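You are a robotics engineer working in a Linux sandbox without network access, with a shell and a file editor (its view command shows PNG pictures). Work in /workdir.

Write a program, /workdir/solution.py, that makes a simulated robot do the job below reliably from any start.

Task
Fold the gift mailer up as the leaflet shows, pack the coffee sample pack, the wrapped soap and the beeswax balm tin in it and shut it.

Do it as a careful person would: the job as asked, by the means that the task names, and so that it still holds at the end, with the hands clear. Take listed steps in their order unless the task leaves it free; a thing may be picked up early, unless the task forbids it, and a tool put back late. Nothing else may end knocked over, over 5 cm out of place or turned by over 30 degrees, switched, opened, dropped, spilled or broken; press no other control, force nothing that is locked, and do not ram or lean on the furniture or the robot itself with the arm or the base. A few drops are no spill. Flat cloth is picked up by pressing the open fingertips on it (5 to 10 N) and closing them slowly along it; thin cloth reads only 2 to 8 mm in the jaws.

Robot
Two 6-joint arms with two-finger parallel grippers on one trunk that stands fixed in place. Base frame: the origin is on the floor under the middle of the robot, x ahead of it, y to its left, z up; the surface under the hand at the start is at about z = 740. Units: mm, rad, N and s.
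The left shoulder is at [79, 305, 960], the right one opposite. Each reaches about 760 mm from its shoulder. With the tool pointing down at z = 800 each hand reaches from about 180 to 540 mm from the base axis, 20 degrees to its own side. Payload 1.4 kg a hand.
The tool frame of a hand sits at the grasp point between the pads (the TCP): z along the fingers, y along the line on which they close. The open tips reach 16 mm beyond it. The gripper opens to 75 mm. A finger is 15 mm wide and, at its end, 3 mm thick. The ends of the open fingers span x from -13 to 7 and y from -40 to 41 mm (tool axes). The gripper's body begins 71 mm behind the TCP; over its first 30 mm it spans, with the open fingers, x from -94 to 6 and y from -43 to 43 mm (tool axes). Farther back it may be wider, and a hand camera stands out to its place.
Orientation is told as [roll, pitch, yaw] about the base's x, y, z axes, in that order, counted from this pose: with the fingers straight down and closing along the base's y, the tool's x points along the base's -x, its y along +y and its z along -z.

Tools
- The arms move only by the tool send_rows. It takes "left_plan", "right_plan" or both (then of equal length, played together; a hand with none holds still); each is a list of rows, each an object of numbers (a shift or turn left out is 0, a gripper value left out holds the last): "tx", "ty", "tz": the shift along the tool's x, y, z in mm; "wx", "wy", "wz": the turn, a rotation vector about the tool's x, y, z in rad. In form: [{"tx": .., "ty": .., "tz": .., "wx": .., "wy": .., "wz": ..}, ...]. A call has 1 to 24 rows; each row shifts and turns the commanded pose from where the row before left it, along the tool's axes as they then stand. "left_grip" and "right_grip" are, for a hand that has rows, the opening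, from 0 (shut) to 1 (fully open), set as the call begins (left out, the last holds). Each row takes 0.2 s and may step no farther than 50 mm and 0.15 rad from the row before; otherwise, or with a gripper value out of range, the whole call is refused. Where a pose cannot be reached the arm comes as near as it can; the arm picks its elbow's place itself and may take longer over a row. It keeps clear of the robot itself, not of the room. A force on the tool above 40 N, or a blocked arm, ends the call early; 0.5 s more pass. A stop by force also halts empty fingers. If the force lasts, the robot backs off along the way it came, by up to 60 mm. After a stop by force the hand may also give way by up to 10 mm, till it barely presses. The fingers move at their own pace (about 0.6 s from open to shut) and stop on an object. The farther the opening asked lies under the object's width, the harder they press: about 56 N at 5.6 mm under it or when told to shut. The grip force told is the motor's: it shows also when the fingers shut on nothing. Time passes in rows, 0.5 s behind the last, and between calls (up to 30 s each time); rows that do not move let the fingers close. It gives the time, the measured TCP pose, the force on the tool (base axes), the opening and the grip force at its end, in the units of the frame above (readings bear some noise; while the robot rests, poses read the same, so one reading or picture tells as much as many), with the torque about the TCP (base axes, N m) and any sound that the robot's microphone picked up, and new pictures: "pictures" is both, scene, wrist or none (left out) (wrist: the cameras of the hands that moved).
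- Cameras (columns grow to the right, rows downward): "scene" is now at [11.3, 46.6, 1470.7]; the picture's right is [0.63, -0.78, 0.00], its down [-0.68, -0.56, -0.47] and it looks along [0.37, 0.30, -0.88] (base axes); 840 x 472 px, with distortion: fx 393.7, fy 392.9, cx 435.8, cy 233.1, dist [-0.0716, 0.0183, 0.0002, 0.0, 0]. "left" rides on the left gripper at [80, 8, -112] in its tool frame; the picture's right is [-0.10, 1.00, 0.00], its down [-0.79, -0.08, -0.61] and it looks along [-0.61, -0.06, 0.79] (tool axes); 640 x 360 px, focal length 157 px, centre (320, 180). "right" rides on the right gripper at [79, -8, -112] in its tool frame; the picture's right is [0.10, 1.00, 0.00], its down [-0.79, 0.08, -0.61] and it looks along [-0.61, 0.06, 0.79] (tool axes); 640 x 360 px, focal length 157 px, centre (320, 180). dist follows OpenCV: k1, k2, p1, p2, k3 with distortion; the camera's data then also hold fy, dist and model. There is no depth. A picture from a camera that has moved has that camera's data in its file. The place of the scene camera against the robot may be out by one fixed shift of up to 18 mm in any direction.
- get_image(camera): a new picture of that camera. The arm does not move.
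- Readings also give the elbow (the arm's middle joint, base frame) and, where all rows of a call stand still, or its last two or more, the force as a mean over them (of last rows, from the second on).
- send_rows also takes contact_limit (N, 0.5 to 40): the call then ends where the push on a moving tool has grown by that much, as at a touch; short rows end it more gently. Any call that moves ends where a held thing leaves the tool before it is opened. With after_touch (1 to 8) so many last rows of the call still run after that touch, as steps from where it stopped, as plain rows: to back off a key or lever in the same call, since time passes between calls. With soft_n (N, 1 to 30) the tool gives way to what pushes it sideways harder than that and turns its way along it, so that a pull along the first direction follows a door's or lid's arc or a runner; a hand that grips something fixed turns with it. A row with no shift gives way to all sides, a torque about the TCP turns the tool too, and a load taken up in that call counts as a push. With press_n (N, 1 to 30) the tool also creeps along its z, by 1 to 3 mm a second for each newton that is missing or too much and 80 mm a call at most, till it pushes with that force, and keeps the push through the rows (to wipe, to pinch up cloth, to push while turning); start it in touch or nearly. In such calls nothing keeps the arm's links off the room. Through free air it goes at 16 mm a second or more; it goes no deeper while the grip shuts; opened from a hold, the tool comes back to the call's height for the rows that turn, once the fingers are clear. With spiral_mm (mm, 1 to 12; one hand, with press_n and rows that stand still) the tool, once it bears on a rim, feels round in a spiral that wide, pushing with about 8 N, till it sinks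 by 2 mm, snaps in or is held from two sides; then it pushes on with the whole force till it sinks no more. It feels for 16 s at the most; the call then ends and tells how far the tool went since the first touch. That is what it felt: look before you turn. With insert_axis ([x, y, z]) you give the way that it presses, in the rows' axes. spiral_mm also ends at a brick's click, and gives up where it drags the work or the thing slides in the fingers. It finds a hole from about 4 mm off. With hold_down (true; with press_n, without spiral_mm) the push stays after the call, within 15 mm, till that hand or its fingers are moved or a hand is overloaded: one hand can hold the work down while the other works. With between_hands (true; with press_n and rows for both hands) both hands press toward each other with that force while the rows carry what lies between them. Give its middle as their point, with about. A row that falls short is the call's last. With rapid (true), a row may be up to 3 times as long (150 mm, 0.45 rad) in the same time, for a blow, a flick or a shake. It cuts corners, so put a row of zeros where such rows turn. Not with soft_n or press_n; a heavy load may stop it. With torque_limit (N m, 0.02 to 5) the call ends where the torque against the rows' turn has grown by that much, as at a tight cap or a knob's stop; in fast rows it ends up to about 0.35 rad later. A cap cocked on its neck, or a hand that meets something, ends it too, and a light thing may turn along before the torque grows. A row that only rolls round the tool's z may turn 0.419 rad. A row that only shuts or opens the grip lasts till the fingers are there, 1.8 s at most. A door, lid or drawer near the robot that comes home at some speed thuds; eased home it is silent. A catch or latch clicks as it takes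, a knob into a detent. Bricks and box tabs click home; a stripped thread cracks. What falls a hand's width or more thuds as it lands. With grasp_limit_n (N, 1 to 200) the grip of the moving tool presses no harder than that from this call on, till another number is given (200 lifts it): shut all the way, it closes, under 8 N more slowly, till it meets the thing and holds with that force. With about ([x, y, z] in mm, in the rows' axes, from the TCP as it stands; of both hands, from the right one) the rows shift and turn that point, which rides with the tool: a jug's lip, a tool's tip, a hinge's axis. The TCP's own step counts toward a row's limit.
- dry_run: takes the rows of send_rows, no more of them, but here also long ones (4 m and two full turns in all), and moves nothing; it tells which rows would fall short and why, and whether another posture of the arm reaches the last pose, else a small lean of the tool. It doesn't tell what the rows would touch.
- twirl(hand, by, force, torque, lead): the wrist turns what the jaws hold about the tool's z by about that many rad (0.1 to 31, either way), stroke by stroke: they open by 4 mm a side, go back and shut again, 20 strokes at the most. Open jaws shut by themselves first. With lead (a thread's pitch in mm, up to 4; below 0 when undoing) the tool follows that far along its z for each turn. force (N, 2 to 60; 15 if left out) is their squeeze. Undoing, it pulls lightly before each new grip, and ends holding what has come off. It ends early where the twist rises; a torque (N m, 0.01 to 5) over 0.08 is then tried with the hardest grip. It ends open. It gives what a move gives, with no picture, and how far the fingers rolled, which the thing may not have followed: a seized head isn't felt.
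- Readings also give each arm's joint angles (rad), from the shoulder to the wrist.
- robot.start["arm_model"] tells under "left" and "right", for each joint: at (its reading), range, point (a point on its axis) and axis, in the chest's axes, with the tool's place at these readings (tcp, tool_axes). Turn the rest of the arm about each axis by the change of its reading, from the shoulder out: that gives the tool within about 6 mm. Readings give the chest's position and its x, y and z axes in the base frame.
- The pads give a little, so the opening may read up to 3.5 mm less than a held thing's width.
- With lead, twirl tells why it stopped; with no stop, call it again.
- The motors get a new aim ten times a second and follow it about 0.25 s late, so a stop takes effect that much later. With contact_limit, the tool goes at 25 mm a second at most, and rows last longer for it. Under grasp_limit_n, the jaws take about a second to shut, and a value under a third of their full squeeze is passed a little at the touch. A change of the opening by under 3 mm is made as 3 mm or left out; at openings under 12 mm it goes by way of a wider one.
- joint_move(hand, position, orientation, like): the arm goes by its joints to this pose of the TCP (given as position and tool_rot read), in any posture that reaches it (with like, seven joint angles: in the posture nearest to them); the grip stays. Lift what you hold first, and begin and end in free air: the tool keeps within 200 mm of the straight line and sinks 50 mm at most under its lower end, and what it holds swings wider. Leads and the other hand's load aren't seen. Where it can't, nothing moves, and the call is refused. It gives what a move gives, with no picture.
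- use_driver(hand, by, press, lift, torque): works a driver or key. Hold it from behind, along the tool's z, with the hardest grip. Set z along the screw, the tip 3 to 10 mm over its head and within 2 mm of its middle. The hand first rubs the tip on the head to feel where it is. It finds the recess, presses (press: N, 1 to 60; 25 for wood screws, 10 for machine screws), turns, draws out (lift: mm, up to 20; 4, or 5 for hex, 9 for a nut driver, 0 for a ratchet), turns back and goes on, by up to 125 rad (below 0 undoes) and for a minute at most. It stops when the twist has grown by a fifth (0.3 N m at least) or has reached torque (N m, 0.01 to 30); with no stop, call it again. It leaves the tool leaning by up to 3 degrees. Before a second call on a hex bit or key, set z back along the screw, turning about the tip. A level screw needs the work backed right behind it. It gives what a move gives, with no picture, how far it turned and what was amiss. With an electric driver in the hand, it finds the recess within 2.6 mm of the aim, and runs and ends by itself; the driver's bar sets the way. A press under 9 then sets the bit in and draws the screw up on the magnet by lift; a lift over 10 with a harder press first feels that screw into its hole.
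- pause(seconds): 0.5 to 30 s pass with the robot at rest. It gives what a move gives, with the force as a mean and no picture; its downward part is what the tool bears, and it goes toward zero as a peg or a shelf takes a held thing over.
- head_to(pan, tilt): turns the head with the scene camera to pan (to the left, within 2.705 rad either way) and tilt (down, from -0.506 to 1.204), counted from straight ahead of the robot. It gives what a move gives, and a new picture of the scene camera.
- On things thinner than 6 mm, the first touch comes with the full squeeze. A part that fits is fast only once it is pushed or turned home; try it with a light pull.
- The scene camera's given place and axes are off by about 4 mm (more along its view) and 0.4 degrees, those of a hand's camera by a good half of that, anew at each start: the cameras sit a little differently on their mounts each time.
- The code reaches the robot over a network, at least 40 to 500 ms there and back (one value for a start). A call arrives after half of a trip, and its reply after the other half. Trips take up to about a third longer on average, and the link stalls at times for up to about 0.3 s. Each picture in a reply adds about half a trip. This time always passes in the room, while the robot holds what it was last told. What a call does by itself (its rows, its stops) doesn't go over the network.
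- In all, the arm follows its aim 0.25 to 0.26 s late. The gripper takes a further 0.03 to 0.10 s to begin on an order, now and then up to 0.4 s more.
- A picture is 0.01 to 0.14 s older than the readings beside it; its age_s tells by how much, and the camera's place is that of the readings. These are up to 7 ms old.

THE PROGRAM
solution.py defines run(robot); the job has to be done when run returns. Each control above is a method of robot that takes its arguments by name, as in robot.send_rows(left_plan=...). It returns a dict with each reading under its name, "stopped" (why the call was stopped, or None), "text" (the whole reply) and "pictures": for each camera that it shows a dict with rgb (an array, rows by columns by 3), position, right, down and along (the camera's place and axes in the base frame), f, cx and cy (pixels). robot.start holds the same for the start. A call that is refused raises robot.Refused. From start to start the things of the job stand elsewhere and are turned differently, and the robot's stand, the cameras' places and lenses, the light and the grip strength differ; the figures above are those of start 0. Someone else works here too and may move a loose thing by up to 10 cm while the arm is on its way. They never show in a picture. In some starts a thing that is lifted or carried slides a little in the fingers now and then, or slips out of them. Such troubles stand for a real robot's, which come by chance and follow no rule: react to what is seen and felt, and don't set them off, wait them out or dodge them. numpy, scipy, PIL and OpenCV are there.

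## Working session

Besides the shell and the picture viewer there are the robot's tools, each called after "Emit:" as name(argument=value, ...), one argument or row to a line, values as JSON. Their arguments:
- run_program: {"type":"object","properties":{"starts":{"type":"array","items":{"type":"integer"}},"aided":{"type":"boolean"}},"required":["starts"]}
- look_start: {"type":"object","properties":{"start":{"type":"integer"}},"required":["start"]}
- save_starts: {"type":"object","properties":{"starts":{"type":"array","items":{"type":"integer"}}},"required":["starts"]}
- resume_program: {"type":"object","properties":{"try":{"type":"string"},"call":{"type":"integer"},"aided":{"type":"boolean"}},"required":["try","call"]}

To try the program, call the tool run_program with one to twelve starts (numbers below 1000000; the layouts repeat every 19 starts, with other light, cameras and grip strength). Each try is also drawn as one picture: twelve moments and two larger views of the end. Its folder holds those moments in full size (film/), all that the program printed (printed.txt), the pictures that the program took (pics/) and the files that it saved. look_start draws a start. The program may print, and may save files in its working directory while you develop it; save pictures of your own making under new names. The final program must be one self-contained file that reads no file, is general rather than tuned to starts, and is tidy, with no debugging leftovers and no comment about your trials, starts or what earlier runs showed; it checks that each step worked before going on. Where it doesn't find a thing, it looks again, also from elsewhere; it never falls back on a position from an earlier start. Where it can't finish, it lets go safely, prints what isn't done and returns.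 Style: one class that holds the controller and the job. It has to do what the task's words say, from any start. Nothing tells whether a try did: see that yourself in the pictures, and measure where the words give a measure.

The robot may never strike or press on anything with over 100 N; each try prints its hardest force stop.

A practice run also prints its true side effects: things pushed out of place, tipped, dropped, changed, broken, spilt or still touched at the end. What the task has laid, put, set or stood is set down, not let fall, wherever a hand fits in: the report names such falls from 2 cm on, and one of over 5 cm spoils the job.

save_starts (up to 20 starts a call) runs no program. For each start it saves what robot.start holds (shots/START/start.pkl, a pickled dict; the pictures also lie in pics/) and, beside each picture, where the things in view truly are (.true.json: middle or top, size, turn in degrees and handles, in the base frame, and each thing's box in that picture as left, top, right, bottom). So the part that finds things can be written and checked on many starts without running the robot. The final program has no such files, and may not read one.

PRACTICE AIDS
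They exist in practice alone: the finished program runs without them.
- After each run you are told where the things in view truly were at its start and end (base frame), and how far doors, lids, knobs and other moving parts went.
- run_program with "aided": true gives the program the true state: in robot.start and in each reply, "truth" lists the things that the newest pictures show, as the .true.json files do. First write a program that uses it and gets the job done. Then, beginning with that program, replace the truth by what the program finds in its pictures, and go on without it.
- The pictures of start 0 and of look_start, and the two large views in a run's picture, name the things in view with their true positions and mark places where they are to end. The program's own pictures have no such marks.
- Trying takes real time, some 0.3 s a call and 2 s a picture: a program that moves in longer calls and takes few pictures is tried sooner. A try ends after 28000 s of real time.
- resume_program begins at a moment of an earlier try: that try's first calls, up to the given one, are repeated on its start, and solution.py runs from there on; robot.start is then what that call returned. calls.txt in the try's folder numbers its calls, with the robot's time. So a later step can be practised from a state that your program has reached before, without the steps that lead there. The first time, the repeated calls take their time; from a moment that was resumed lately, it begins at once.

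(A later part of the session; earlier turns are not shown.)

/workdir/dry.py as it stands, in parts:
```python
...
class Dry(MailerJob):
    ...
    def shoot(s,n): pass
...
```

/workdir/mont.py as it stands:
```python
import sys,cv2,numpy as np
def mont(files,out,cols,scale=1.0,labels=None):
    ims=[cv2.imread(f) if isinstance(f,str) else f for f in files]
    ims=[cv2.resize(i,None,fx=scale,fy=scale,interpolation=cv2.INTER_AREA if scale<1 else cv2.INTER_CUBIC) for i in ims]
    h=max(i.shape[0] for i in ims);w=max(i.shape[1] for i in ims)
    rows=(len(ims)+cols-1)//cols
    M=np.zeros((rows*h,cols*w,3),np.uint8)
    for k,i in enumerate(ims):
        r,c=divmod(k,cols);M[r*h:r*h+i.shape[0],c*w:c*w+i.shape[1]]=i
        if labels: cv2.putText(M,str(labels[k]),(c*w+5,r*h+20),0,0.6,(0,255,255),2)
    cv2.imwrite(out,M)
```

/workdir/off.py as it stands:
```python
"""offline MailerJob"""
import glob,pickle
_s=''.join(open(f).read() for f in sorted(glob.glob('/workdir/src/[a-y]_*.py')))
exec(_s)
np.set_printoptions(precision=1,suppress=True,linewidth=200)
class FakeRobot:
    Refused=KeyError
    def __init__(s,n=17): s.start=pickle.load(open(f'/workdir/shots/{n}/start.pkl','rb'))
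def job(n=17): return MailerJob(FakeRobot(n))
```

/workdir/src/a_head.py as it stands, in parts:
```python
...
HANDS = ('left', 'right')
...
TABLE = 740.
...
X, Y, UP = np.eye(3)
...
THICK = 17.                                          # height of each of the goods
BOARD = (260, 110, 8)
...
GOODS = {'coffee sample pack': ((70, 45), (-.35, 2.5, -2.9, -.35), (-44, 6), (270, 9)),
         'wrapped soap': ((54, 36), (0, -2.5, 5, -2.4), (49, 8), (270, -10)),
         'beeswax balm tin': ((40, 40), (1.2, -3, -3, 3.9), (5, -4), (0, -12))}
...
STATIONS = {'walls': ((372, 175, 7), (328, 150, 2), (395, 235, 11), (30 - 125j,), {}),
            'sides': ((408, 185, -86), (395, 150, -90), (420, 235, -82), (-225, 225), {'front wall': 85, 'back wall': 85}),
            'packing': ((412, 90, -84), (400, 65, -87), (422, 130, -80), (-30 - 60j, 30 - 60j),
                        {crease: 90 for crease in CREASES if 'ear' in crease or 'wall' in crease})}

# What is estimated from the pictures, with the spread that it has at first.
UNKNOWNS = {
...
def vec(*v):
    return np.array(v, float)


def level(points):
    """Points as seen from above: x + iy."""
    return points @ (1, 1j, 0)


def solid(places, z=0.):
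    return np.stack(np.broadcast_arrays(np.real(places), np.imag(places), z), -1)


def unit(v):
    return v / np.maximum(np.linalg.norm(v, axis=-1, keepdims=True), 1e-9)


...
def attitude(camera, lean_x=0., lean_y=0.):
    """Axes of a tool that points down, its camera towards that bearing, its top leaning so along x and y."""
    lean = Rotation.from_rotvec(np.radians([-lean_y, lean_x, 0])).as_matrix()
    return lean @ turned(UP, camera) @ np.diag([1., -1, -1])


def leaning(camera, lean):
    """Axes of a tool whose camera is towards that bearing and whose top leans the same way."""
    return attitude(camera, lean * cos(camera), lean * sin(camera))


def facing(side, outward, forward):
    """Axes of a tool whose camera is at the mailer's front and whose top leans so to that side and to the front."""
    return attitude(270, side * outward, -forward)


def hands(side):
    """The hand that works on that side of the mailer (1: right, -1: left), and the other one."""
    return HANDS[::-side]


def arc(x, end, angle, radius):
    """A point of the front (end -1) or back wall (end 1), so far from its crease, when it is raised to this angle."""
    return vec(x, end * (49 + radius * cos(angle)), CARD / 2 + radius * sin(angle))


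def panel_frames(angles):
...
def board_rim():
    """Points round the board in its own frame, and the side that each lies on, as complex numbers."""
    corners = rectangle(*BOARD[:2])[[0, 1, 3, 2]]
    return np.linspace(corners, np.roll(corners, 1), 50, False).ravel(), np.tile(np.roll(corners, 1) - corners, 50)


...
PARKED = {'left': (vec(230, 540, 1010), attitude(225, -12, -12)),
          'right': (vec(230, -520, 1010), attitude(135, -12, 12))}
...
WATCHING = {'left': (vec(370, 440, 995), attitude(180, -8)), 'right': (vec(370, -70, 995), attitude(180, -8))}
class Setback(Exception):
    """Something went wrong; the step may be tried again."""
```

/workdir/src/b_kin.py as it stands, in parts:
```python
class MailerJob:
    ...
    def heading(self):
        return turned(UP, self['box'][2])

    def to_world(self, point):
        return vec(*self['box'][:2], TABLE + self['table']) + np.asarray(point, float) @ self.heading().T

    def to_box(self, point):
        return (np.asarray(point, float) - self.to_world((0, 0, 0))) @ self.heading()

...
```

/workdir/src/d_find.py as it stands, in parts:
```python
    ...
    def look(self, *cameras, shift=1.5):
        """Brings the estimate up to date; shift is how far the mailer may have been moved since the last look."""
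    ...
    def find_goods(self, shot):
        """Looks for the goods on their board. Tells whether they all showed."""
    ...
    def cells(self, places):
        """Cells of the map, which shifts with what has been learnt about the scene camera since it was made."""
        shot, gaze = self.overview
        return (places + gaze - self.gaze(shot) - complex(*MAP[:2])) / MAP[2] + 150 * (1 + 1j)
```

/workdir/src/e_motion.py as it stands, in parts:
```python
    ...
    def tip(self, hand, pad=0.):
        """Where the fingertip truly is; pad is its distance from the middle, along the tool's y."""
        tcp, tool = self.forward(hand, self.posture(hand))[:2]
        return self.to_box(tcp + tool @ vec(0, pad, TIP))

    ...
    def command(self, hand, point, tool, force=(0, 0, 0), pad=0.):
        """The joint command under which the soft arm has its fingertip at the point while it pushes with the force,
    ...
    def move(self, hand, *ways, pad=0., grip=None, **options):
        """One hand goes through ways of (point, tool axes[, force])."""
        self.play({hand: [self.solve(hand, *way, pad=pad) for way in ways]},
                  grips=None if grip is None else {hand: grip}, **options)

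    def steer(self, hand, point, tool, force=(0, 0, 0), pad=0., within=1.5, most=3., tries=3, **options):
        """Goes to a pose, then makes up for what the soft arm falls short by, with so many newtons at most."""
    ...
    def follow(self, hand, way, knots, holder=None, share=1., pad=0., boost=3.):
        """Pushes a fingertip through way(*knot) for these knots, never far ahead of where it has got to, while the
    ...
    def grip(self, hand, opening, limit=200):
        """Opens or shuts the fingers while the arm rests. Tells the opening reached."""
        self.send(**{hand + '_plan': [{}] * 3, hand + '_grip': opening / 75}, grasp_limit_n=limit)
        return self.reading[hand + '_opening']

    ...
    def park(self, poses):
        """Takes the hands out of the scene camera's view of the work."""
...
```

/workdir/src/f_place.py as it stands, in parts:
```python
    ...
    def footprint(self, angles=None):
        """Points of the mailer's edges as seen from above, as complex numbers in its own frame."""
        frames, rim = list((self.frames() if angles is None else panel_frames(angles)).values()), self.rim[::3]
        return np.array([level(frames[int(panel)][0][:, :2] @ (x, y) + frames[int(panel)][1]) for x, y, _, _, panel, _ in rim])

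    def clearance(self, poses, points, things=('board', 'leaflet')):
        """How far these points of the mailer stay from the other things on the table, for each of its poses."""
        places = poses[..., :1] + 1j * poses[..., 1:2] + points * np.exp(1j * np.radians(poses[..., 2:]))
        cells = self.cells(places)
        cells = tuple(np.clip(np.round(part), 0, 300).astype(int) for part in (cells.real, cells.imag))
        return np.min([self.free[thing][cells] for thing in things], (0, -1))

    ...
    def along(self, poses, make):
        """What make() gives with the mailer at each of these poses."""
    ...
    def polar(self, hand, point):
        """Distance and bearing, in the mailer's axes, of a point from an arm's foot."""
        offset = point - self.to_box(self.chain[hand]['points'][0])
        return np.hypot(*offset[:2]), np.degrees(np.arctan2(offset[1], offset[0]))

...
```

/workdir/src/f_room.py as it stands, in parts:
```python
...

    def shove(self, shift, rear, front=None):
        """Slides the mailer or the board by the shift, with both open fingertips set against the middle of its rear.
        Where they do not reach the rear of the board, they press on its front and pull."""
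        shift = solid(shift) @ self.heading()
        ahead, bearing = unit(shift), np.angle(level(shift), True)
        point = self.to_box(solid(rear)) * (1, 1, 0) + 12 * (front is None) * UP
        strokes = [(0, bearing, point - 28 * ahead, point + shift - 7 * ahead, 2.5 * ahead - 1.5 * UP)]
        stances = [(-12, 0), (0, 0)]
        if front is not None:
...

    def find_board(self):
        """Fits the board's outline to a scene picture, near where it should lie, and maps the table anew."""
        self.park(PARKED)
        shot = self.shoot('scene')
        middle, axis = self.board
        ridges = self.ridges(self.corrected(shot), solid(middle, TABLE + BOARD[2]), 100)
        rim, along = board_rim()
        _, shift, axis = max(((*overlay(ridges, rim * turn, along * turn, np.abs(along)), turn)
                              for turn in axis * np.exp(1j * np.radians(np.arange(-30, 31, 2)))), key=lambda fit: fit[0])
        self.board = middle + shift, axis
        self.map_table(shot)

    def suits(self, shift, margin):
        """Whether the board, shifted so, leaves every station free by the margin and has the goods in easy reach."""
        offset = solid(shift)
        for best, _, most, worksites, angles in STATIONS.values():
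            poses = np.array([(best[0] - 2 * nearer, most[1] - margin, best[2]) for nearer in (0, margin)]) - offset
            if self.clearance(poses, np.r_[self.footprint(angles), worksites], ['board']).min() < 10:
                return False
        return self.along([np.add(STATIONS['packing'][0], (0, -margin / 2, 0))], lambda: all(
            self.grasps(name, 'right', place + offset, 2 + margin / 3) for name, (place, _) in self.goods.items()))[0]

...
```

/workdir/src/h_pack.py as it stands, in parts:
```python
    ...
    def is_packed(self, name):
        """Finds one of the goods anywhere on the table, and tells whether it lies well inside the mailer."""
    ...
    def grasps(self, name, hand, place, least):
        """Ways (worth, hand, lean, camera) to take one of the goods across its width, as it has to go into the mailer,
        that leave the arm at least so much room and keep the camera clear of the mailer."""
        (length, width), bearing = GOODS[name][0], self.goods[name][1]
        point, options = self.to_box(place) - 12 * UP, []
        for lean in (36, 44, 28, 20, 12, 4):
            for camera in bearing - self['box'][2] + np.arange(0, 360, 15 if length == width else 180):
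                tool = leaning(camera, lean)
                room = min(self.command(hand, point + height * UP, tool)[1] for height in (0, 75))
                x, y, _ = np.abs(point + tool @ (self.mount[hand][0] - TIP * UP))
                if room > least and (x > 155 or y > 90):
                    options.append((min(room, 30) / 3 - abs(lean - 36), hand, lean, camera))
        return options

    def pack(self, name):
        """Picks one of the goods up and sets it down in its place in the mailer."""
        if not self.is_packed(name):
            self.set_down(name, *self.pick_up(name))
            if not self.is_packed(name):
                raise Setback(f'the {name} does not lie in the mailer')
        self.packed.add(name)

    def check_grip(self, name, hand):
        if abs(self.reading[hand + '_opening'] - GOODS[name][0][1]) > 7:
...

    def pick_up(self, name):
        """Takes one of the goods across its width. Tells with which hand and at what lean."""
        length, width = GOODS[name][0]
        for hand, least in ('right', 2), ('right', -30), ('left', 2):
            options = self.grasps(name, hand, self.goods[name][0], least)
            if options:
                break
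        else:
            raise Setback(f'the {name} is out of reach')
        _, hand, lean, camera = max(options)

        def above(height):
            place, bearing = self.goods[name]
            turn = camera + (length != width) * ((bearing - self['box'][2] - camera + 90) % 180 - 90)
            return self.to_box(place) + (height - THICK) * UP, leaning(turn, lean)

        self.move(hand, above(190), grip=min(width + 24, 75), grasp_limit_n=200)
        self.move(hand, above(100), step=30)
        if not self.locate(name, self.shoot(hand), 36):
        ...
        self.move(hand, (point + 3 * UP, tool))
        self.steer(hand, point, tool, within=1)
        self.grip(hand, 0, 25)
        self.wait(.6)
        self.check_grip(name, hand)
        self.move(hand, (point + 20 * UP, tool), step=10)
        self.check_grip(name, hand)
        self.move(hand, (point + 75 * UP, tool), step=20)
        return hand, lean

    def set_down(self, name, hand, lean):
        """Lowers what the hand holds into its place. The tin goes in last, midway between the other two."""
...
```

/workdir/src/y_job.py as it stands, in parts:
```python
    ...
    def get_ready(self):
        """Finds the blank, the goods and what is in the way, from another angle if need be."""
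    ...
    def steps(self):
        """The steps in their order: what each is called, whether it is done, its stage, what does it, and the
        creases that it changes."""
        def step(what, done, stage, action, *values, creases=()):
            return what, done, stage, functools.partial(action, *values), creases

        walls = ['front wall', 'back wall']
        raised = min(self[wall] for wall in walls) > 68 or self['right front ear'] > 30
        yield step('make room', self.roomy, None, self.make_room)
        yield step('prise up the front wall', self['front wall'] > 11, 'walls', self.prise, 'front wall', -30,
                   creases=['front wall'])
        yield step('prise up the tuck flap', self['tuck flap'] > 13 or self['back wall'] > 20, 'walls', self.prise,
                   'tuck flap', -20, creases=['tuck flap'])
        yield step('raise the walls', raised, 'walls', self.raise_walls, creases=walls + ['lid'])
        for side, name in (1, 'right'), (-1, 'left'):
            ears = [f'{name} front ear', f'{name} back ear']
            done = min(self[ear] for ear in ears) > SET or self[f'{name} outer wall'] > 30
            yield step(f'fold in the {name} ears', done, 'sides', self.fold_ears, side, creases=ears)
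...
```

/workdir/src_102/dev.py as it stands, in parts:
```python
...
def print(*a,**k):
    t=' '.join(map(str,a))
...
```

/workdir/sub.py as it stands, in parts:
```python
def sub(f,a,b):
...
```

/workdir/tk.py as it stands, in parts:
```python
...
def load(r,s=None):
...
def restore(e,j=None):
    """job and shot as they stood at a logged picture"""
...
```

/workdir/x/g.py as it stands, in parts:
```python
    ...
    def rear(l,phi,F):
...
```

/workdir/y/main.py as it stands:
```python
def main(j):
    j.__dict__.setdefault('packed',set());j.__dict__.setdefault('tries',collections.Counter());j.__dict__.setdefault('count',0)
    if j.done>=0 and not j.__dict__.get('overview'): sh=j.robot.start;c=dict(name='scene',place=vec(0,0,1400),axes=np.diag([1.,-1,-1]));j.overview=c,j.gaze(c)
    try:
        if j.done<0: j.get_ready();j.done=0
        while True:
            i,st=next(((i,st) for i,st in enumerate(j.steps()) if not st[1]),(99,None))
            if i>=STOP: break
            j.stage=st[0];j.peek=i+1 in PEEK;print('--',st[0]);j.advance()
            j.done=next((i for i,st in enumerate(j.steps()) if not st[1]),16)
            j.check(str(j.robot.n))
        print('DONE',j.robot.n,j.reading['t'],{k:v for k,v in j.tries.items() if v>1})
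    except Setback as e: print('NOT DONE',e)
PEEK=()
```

```bash
cd /workdir && cat > t46.py <<'E'
from tk import *
def first(r,s):
    L=load(r,s);e=[e for e in L if e['name']=='scene'][0];j=job(s%19);C=j.covariance.copy()
    sh=restore(e,j)[1];j.state[:]=0;j.covariance=C;j.park=j.look=j.turn_head=lambda *a:None;j.shoot=lambda n:sh;j.get_ready();return j,L,sh
if __name__=='__main__':
  ims=[]
  for r,s in [('109',19),('109',11),('108',18),('104',0)]:
    j,L,sh=first(r,s)
    im=np.zeros((301,301,3),np.uint8)
    for k,n in enumerate(('board','clutter','leaflet')): im[...,k]=255*(j.free[n]<=0)
    def pts(p,c):
        for q in j.cells(p): cv2.circle(im,(int(q.imag),int(q.real)),0,c,-1)
    pts(level(j.to_world(solid(j.footprint()))),(255,255,255))
    for (best,_,most,ws,ang),c in zip(STATIONS.values(),((0,255,255),(255,0,255),(255,255,0))):
        pts(best[0]+1j*most[1]+np.r_[j.footprint(ang),ws]*np.exp(1j*np.radians(best[2])),c)
    pts(np.array([level(p) for p,_ in j.goods.values()]),(255,255,255))
    pts(155+1j*np.arange(-400,600,8),(128,128,128))
    ims.append(cv2.resize(im[::-1,::-1][60:270,40:290],None,fx=2.4,fy=2.4,interpolation=cv2.INTER_NEAREST))
    print(s,j.board,[(round(j.polar('right',j.to_box(p))[0]),round(j.polar('left',j.to_box(p))[0])) for p,_ in j.goods.values()])
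  cv2.imwrite('v/a.png',np.vstack([np.hstack(ims[:2]),np.hstack(ims[2:])]))
  j.state[:]=0
  for p in (224,-43),(250,-43),(250,-100),(250,-186),(280,-186):
    print(p,[(h[0],l,t,round(min(j.command(h,vec(*p,z),leaning(t,l))[1] for z in (5,100)))) for h in HANDS for l in (-12,0,12,24,-24) for t in (0,180) if min(j.command(h,vec(*p,z),leaning(t,l))[1] for z in (5,100))>-3])
    print(p,'180',[(h[0],l,t,round(min(j.command(h,vec(*p,z),leaning(t,l))[1] for z in (5,180)))) for h in HANDS for l in (-12,0,12,24,-24) for t in (0,180) if min(j.command(h,vec(*p,z),leaning(t,l))[1] for z in (5,180))>-3])
E
python t46.py; sed -n 1,12p runs/104_start0/dev.txt | cut -c1-150; grep -A14 "put the board" runs/104_start0/dev.txt | cut -c1-120 | head -30
```

```text
19 (np.complex128(422+5j), np.complex128(-0.19850138864225716+0.9801006064211447j)) [(478, 465), (440, 532), (517, 408)]
11 (np.complex128(545-14j), np.complex128(0.7926239891046001+0.6097107608496923j)) [(572, 584), (482, 556), (645, 610)]
18 (np.complex128(327-51j), np.complex128(0.4621390947558062+0.8868074520989796j)) [(372, 440), (291, 481), (441, 413)]
0 (np.complex128(445+19j), np.complex128(-0.21037412892142582+0.9776209520466258j)) [(505, 473), (468, 540), (542, 420)]
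(224, -43) [('l', -12, 180, -2), ('l', -24, 180, 13), ('r', -12, 180, -2), ('r', -24, 180, 13)]
(224, -43) 180 [('l', -12, 180, -2), ('r', -12, 180, -2), ('r', -24, 180, 5)]
(250, -43) [('l', -12, 180, 8), ('l', 12, 0, -1), ('l', -24, 180, 8), ('r', -12, 180, 8), ('r', -24, 180, 17)]
(250, -43) 180 [('l', -12, 180, 3), ('l', 12, 0, -1), ('r', -12, 180, 8), ('r', -24, 180, 1)]
(250, -100) [('l', -12, 180, 8), ('l', 12, 0, -1), ('r', -12, 180, 8), ('r', -24, 180, 20)]
(250, -100) 180 [('l', 12, 0, -1), ('r', -12, 180, 8), ('r', -24, 180, 4)]
(250, -186) [('r', -12, 180, 8), ('r', -24, 180, 22)]
(250, -186) 180 [('r', -12, 180, 8), ('r', -24, 180, 5)]
(280, -186) [('l', 0, 0, -2), ('r', -12, 180, 21), ('r', 0, 180, 5), ('r', -24, 180, 19)]
(280, -186) 180 [('r', -12, 180, 13), ('r', 0, 180, 5), ('r', -24, 180, 3)]
-- make room
 look 8 l r 0.98 box [357. 313.  51.] err [ 6.6 13.  -0.4] 
 survey 38 0.97 box [357. 313.  51.] err [ 7.3 13.9  0.1]  
== checkpoint 38 38 box [357. 313.  51.] err [ 7.3 13.9  0.1] 
-- make room
 look 43 l r 0.99 box [357. 313.  51.] err [ 4.8 11.6 -0.3] 
 survey 77 0.98 box [357. 313.  51.] err [ 5.5 12.2  0. ]  
== checkpoint 77 77 box [357. 313.  51.] err [ 5.5 12.2  0. ] 
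-- make room
 survey 79 0.97 box [357. 313.  51.] err [ 5.3 12.2  0. ]  
== checkpoint 79 79 box [357. 313.  51.] err [ 5.3 12.2  0. ] 
-- prise up the front wall
-- put the board back
 look 677 l r 0.97  l=91(95) lwt=82(88) liw=97(100) rlw=89(85)
 survey 697 1.00  fw=89 l=89(94) tf=91(82) low=90 lwt=82(88) liw=97(100) rlw=89(85) row=90 rwt=84 riw=96 
== checkpoint 697 697  fw=89 l=89(94) tf=91(82) low=90 lwt=82(88) liw=97(100) rlw=89(85) row=90 rwt=84 riw=96
-- put the board back
 look 702 l r 0.99  l=89(94) tf=91(81) lwt=82(88) liw=97(101) rlw=89(85)
 survey 738 0.99  fw=89 bw=91 l=89(93) tf=91(81) llw=89 low=90 lwt=82(88) liw=97(101) rlw=89(85) row=90 rwt=84 riw=96 
== checkpoint 738 738  fw=89 bw=91 l=89(93) tf=91(81) llw=89 low=90 lwt=82(88) liw=97(101) rlw=89(85) row=90 rwt=84 riw=
-- put the board back
 look 743 l r 0.99  l=89(93) tf=91(81) lwt=82(87) liw=97(101) rlw=89(85)
 survey 777 0.99  fw=89 bw=91 l=89(93) tf=91(81) llw=89 low=90 lwt=82(87) liw=97(101) rlw=89(85) row=90 rwt=84 riw=96 
== checkpoint 777 777  fw=89 bw=91 l=89(93) tf=91(81) llw=89 low=90 lwt=82(87) liw=97(101) rlw=89(85) row=90 rwt=84 riw=
DONE 777 1159.4 {'make room': 3, 'put the board back': 3}
```

View /workdir/v/a.png

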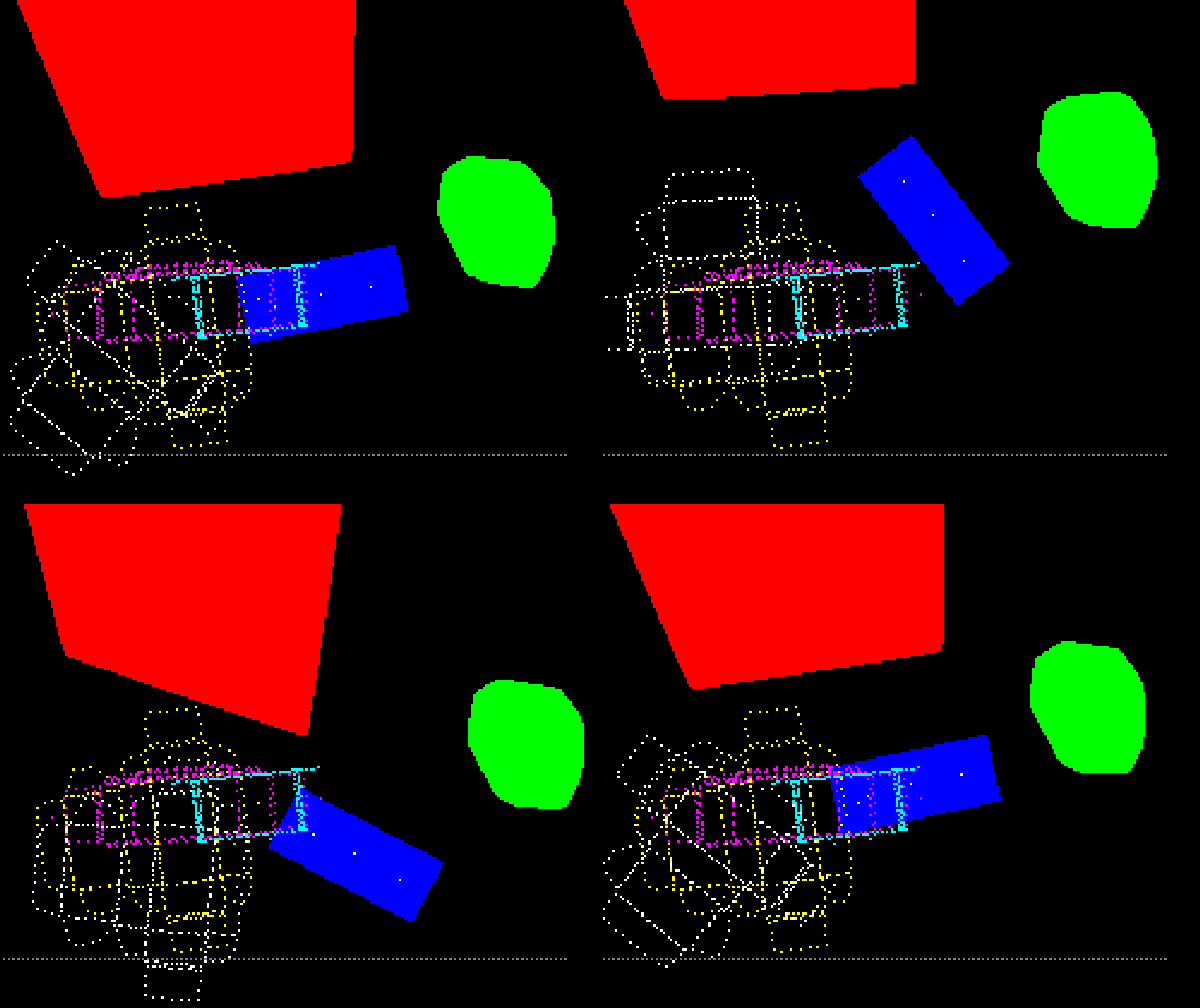

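```bash
cd /workdir && cp -r src src_109 && python - <<'E'
from sub import sub
s=open('src/f_room.py').read()
a=s.index('    def shove(self');b=s.index('    def find_board')
s=s[:a]+'''    def stance(self, shift, rear, height=0.):
        """How best to push something by the shift, at the middle of its rear and at this height: the hand, its axes,
        its opening, and where the fingertips start and end. None where no hand reaches."""
        shift = solid(shift) @ self.heading()
        ahead, bearing = unit(shift), np.angle(level(shift), True)
        point = self.to_box(solid(rear)) * (1, 1, 0) + height * UP
        start, end, options = point - 24 * ahead, point + shift - 7 * ahead, []
        for hand, (turn, leans) in itertools.product(HANDS, PUSHES.items()):
            for lean in leans:
                tool = attitude(bearing + turn, *(lean * ahead[:2]))
                room = min(self.command(hand, place + rise * UP, tool)[1] for place in (start, end) for rise in (0, 130))
                if room > 0 and not (height and lean > 0):
                    sideways = abs(turn) == 90
                    options.append((min(room, 12) - abs(lean + 12) / 6 - abs(turn) / 45 - 9 * sideways,
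                                    hand, tool, 0 if sideways else 72, start, end))
        return max(options, key=lambda option: option[0])[1:] if options else None

    def shove(self, shift, rear, height=0.):
        """Slides the board or the mailer by the shift, with the fingertips set against its rear."""
        stance = self.stance(shift, rear, height)
        if not stance:
            raise Setback('no hand gets behind what is to be pushed')
        hand, tool, opening, start, end = stance
        ahead = unit(end - start)
        self.park(WATCHING)
        self.look(*HANDS)
        self.park(PARKED)
        self.move(hand, (start + 130 * UP, tool), (start + 60 * UP, tool), grip=opening, grasp_limit_n=200)
        self.steer(hand, start + 25 * UP, tool, step=20, within=3)
        self.move(hand, (start + 15 * UP, tool), step=10)
        sag = (self.tip(hand) - start - 15 * UP) * UP
        self.move(hand, (start - sag, tool), (start - sag, tool, -4 * UP), step=8)
        start[2] = end[2] = self.tip(hand)[2] + 1 - sag[2]
        self.move(hand, (start, tool, -1.5 * UP), step=8)
        self.follow(hand, lambda share: (start + share * (end - start), tool, 2.5 * ahead - 1.5 * UP), [(0,), (1,)], boost=5)
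        point = self.tip(hand) - 10 * ahead
        self.move(hand, (point + 3 * UP, tool), (point + 50 * UP, tool), step=15)
        self.move(hand, (point + 120 * UP, tool))

    def board_push(self, shift, moved=0j):
        """Shift and rear of the board for a push along it (a real shift) or across it (an imaginary one)."""
        middle, axis = self.board
        return axis * shift, middle + axis * (moved - shift / abs(shift) * BOARD[bool(shift.imag)] / 2)

    def shove_board(self, shift):
        """Slides the board along or across itself, and finds it again."""
        middle, axis = self.board
        self.shove(*self.board_push(shift))
        self.board = middle + axis * shift, axis
        self.find_board()
        self.displaced += self.board[0] - middle

'''+s[b:]
a=s.index('    def suits(self')
s=s[:a]+'''    def in_reach(self, name, hand, margin=0., offset=0.):
        """Whether the hand can take one of the goods, shifted by the offset, while the mailer stands to be packed."""
        return self.along([np.add(STATIONS['packing'][0], (0, -margin / 2, 0))],
                          lambda: bool(self.grasps(name, hand, self.goods[name][0] + offset, 2 + margin / 3)))[0]

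    def suits(self, shift, margin):
        """Whether the board, shifted so, leaves every station free by the margin and has the goods within reach."""
        offset = solid(shift)
        for best, _, most, worksites, angles in STATIONS.values():
            poses = np.array([(best[0] - 2 * nearer, most[1] - margin, best[2]) for nearer in (0, margin)]) - offset
            if self.clearance(poses, np.r_[self.footprint(angles), worksites], ['board']).min() < 10:
                return False
        return all(any(self.in_reach(name, hand, margin, offset) for hand in HANDS[::-1]) for name in GOODS)

    def can_slide(self, shift):
        """Whether the board can be pushed across and then along itself by the shift, and later back again."""
        middle, axis = self.board
        rim, across = middle + axis * board_rim()[0], 1j * shift.imag
        offsets = solid(axis * np.r_[np.linspace(0, across, 5), np.linspace(across, shift, 8)])
        rooms = (self.clearance(self['box'] - offsets, self.footprint(), ['board']),
                 self.clearance(offsets, rim, ['leaflet', 'clutter']))
        pushes = (across, 0), (shift - across, across), (across - shift, shift), (-across, across)
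        return ((rim + axis * shift).real.min() > 200 and all(room.min() >= min(room[0] - 5, 12) for room in rooms)
                and all(self.stance(*self.board_push(*push)) for push in pushes if push[0]))

    def make_room(self):
        """Pushes the board with the goods aside, by no more than is needed, if it is in the way or too far off."""
        ticks = np.arange(-220, 221, 20)
        shifts = sorted((ticks[:, None] + 1j * ticks).ravel(), key=lambda shift: abs(shift.real) + abs(shift.imag))
        if not self.suits(0j, 12 * bool(self.displaced)):
            for margin, shift in itertools.product((30, 15), shifts[1:]):
                if self.suits(self.board[1] * shift, margin) and self.can_slide(shift):
                    self.find_board()
                    self.shove_board(1j * shift.imag or shift)
                    if not self.find_goods(self.shoot('scene')):
                        raise Setback('the goods are not all to be seen')
                    return
        self.roomy = True

    def put_board_back(self):
        """Pushes the board back to where it lay, after the shut mailer if that is in its way."""
        self.find_board()
        offsets, left = solid(np.linspace(0, self.displaced, 8)), -self.heading()[:, 0]
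        for aside in range(0, 300, 20):
            if self.clearance(self['box'] + aside * left + offsets, self.footprint(), ['board']).min() > 5:
                break
        shift = -self.displaced / self.board[1]
        if aside:
            self.shove(min(aside + 25, 110) * level(left), level(self.to_world((90, 0, 0))), 12)
        else:
            self.shove_board(shift.real + 0j if abs(shift.real) > 14 else 1j * shift.imag)
'''
open('src/f_room.py','w').write(s)
sub('src/a_head.py',"# What is estimated from the pictures,","""# Ways to hold a hand that pushes: the camera's bearing from the push, and how far the hand's top may lean ahead.
PUSHES = {0: (-12, 0, 12, 24, 34), 180: (-12, -24, -34), 90: (-24, -12, 0, 12), -90: (-24, -12, 0, 12)}

# What is estimated from the pictures,""")
sub('src/h_pack.py',"if room > least and (x > 155 or y > 90):","if room > least and (x > 155 or y > 90 or hand == 'left'):")
sub('src/h_pack.py',"that leave the arm at least so much room and keep the camera clear of the mailer.","that leave the arm at least so much room and keep the right hand's camera clear of the folded mailer.")
sub('src/h_pack.py','''Ways (worth, hand, lean, camera)''','''Ways (worth, lean, camera)''')
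sub('src/h_pack.py',"abs(lean - 36), hand, lean, camera))","abs(lean - 36), lean, camera))")
sub('src/h_pack.py','''            self.set_down(name, *self.pick_up(name))
''','''            self.set_down(name, 'right', self.pick_up(name, 'right'))
''')
sub('src/h_pack.py','''    def pick_up(self, name):
        """Takes one of the goods across its width. Tells with which hand and at what lean."""
        length, width = GOODS[name][0]
        for hand, least in ('right', 2), ('right', -30), ('left', 2):
            options = self.grasps(name, hand, self.goods[name][0], least)
            if options:
                break
        else:
            raise Setback(f'the {name} is out of reach')
        _, hand, lean, camera = max(options)
''','''    def pick_up(self, name, hand):
        """Takes one of the goods across its width. Tells at what lean."""
        length, width = GOODS[name][0]
        options = next(filter(None, (self.grasps(name, hand, self.goods[name][0], least) for least in (2, -4, -30))), None)
        if not options:
            raise Setback(f'the {name} is out of reach')
        _, lean, camera = max(options)
''')
sub('src/h_pack.py','''        return hand, lean
''','''        return lean

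    def fetch(self, name):
        """Moves one of the goods that only the left hand reaches to a free place on the table near the right one."""
        def way(place, height, lean):
            point = self.to_box(solid(place)) * (1, 1, 0) + height * UP
            return point, leaning(self.polar('left', point)[1] + 180, lean)

        places = (np.arange(280, 441, 20)[:, None] + 1j * np.arange(-220, -79, 20)).ravel()
        places = places[[all(self.command('left', *way(place, 4, lean))[1] > 5 for lean in (28, 44)) for place in places]]
        room = self.clearance(solid(places), np.zeros(1), ['board', 'clutter'])
        place = places[np.argmax(np.minimum(room, 80) - .1 * np.abs(places - (320 - 180j)))]
        self.is_packed(name)
        lean = self.pick_up(name, 'left')
        self.move('left', way(place, 90, lean), way(place, 45, lean), step=25)
        self.check_grip(name, 'left')
        self.steer('left', *way(place, 20, lean), step=15)
        self.steer('left', *way(place, 3, lean), step=8)
        self.grip('left', self.reading['left_opening'] + 14)
        self.goods[name] = solid(place, TABLE + THICK), self.polar('left', way(place, 0, 0)[0])[1] + self['box'][2]
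        self.move('left', way(place, 50, lean), way(place, 130, lean), step=20)
        self.is_packed(name)
''')
sub('src/y_job.py','''        yield step('prise up the front wall',''','''        for name in self.goods:
            near = self['front wall'] > 11 or self.in_reach(name, 'right', 9) or not self.in_reach(name, 'left', -15)
            yield step(f'bring the {name} within reach', near, 'walls', self.fetch, name)
        yield step('prise up the front wall',''')
E
sed -i 's/j.done=next((i for i,st in enumerate(j.steps()) if not st\[1\]),16)/j.done=next((i for i,st in enumerate(j.steps()) if not st[1]),19)/' y/main.py
cat > t47.py <<'E'
from t46 import *
class Got(Exception): pass
np.set_printoptions(precision=0,suppress=True)
for r,ss in (('109',(19,11,4,6)),('102',(7,9,10,12,13,14)),('104',(0,17,3,15)),('108',(11,18,2,8)),('095',(1,16,5))):
  for s in ss:
    j,L,sh=first(r,s);plan=[];t=time.process_time()
    def rec(d): import sys;plan.append((sys._getframe(1).f_locals['shift'],sys._getframe(1).f_locals['margin']));raise Got(d)
    j.shove_board=rec;ok=j.suits(0j,0)
    try: j.make_room()
    except Got: pass
    t=time.process_time()-t
    off=solid(j.board[1]*plan[0][0]) if plan else 0
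    print(r,s,ok,[(complex(p),m) for p,m in plan],[''.join(h[0] for h in HANDS if j.in_reach(n,h,9,off)) for n in GOODS],round(t,1))
    if plan:
        shift=plan[0][0];across=1j*shift.imag
        for p in (across, 0), (shift - across, across), (across - shift, shift), (-across, across):
            if p[0]:
                h,T,o,a,b=j.stance(*j.board_push(*p));T=j.heading()@T;print('    ',h,o,j.to_world(a)[:2],j.to_world(b)[:2],'z',np.round(T[:,2],2).tolist(),'x',np.round(T[:,0],2).tolist())
E
python t47.py
```

```text
109 19 False [((-140+100j), 15)] ['lr', 'lr', 'lr'] 15.7
     left 72 [502.  15.] [388.  -9.] z [0.4, 0.08, -0.91] x [-0.9, -0.18, -0.41]
     left 72 [296. 130.] [328. -24.] z [0.04, -0.2, -0.98] x [-0.19, 0.96, -0.21]
     right 72 [ 385. -309.] [ 354. -155.] z [-0.04, 0.2, -0.98] x [-0.19, 0.96, 0.21]
     left 0 [250. -37.] [364. -13.] z [0.0, 0.0, -1.0] x [-0.2, 0.98, 0.0]
109 11 False [] ['r', 'l', 'lr'] 58.2
109 4 True [] ['lr', 'lr', 'lr'] 0.3
109 6 True [] ['r', 'r', 'lr'] 0.3
102 7 True [] ['r', 'r', 'lr'] 0.3
102 9 True [] ['lr', 'lr', 'lr'] 0.3
102 10 True [] ['lr', 'lr', 'lr'] 0.3
102 12 True [] ['r', 'r', 'lr'] 0.3
102 13 True [] ['r', 'r', 'r'] 0.3
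102 14 True [] ['lr', 'lr', 'lr'] 0.3
104 0 False [((-180+120j), 30)] ['lr', 'r', 'lr'] 5.3
     left 72 [525.  30.] [391.   1.] z [0.4, 0.09, -0.91] x [-0.89, -0.19, -0.41]
     left 72 [298. 138.] [340. -54.] z [0.04, -0.2, -0.98] x [-0.21, 0.96, -0.21]
     right 72 [ 401. -339.] [ 360. -146.] z [-0.04, 0.2, -0.98] x [-0.21, 0.96, 0.21]
     left 0 [253. -29.] [387.  -0.] z [0.0, 0.0, -1.0] x [-0.21, 0.98, 0.0]
104 17 True [] ['lr', 'lr', 'lr'] 0.3
104 3 True [] ['r', 'lr', 'lr'] 0.3
104 15 True [] ['r', 'lr', 'lr'] 0.3
108 11 False [] ['r', 'l', 'lr'] 59.8
108 18 False [((-120-60j), 30)] ['lr', 'lr', 'lr'] 1.4
     right 0 [257. -20.] [325. -56.] z [0.0, 0.0, -1.0] x [-0.46, -0.89, 0.0]
     left 72 [451.  52.] [388. -70.] z [-0.1, -0.18, -0.98] x [-0.45, -0.87, 0.21]
     right 72 [ 254. -328.] [ 317. -206.] z [0.1, 0.18, -0.98] x [-0.45, -0.87, -0.21]
     right 72 [ 450. -121.] [382. -86.] z [0.0, 0.0, -1.0] x [-0.89, 0.46, 0.0]
108 2 True [] ['lr', 'r', 'lr'] 0.3
108 8 True [] ['lr', 'r', 'r'] 0.3
095 1 True [] ['lr', 'lr', 'lr'] 0.3
095 16 True [] ['r', 'lr', 'lr'] 0.3
095 5 True [] ['r', 'r', 'lr'] 0.3
```

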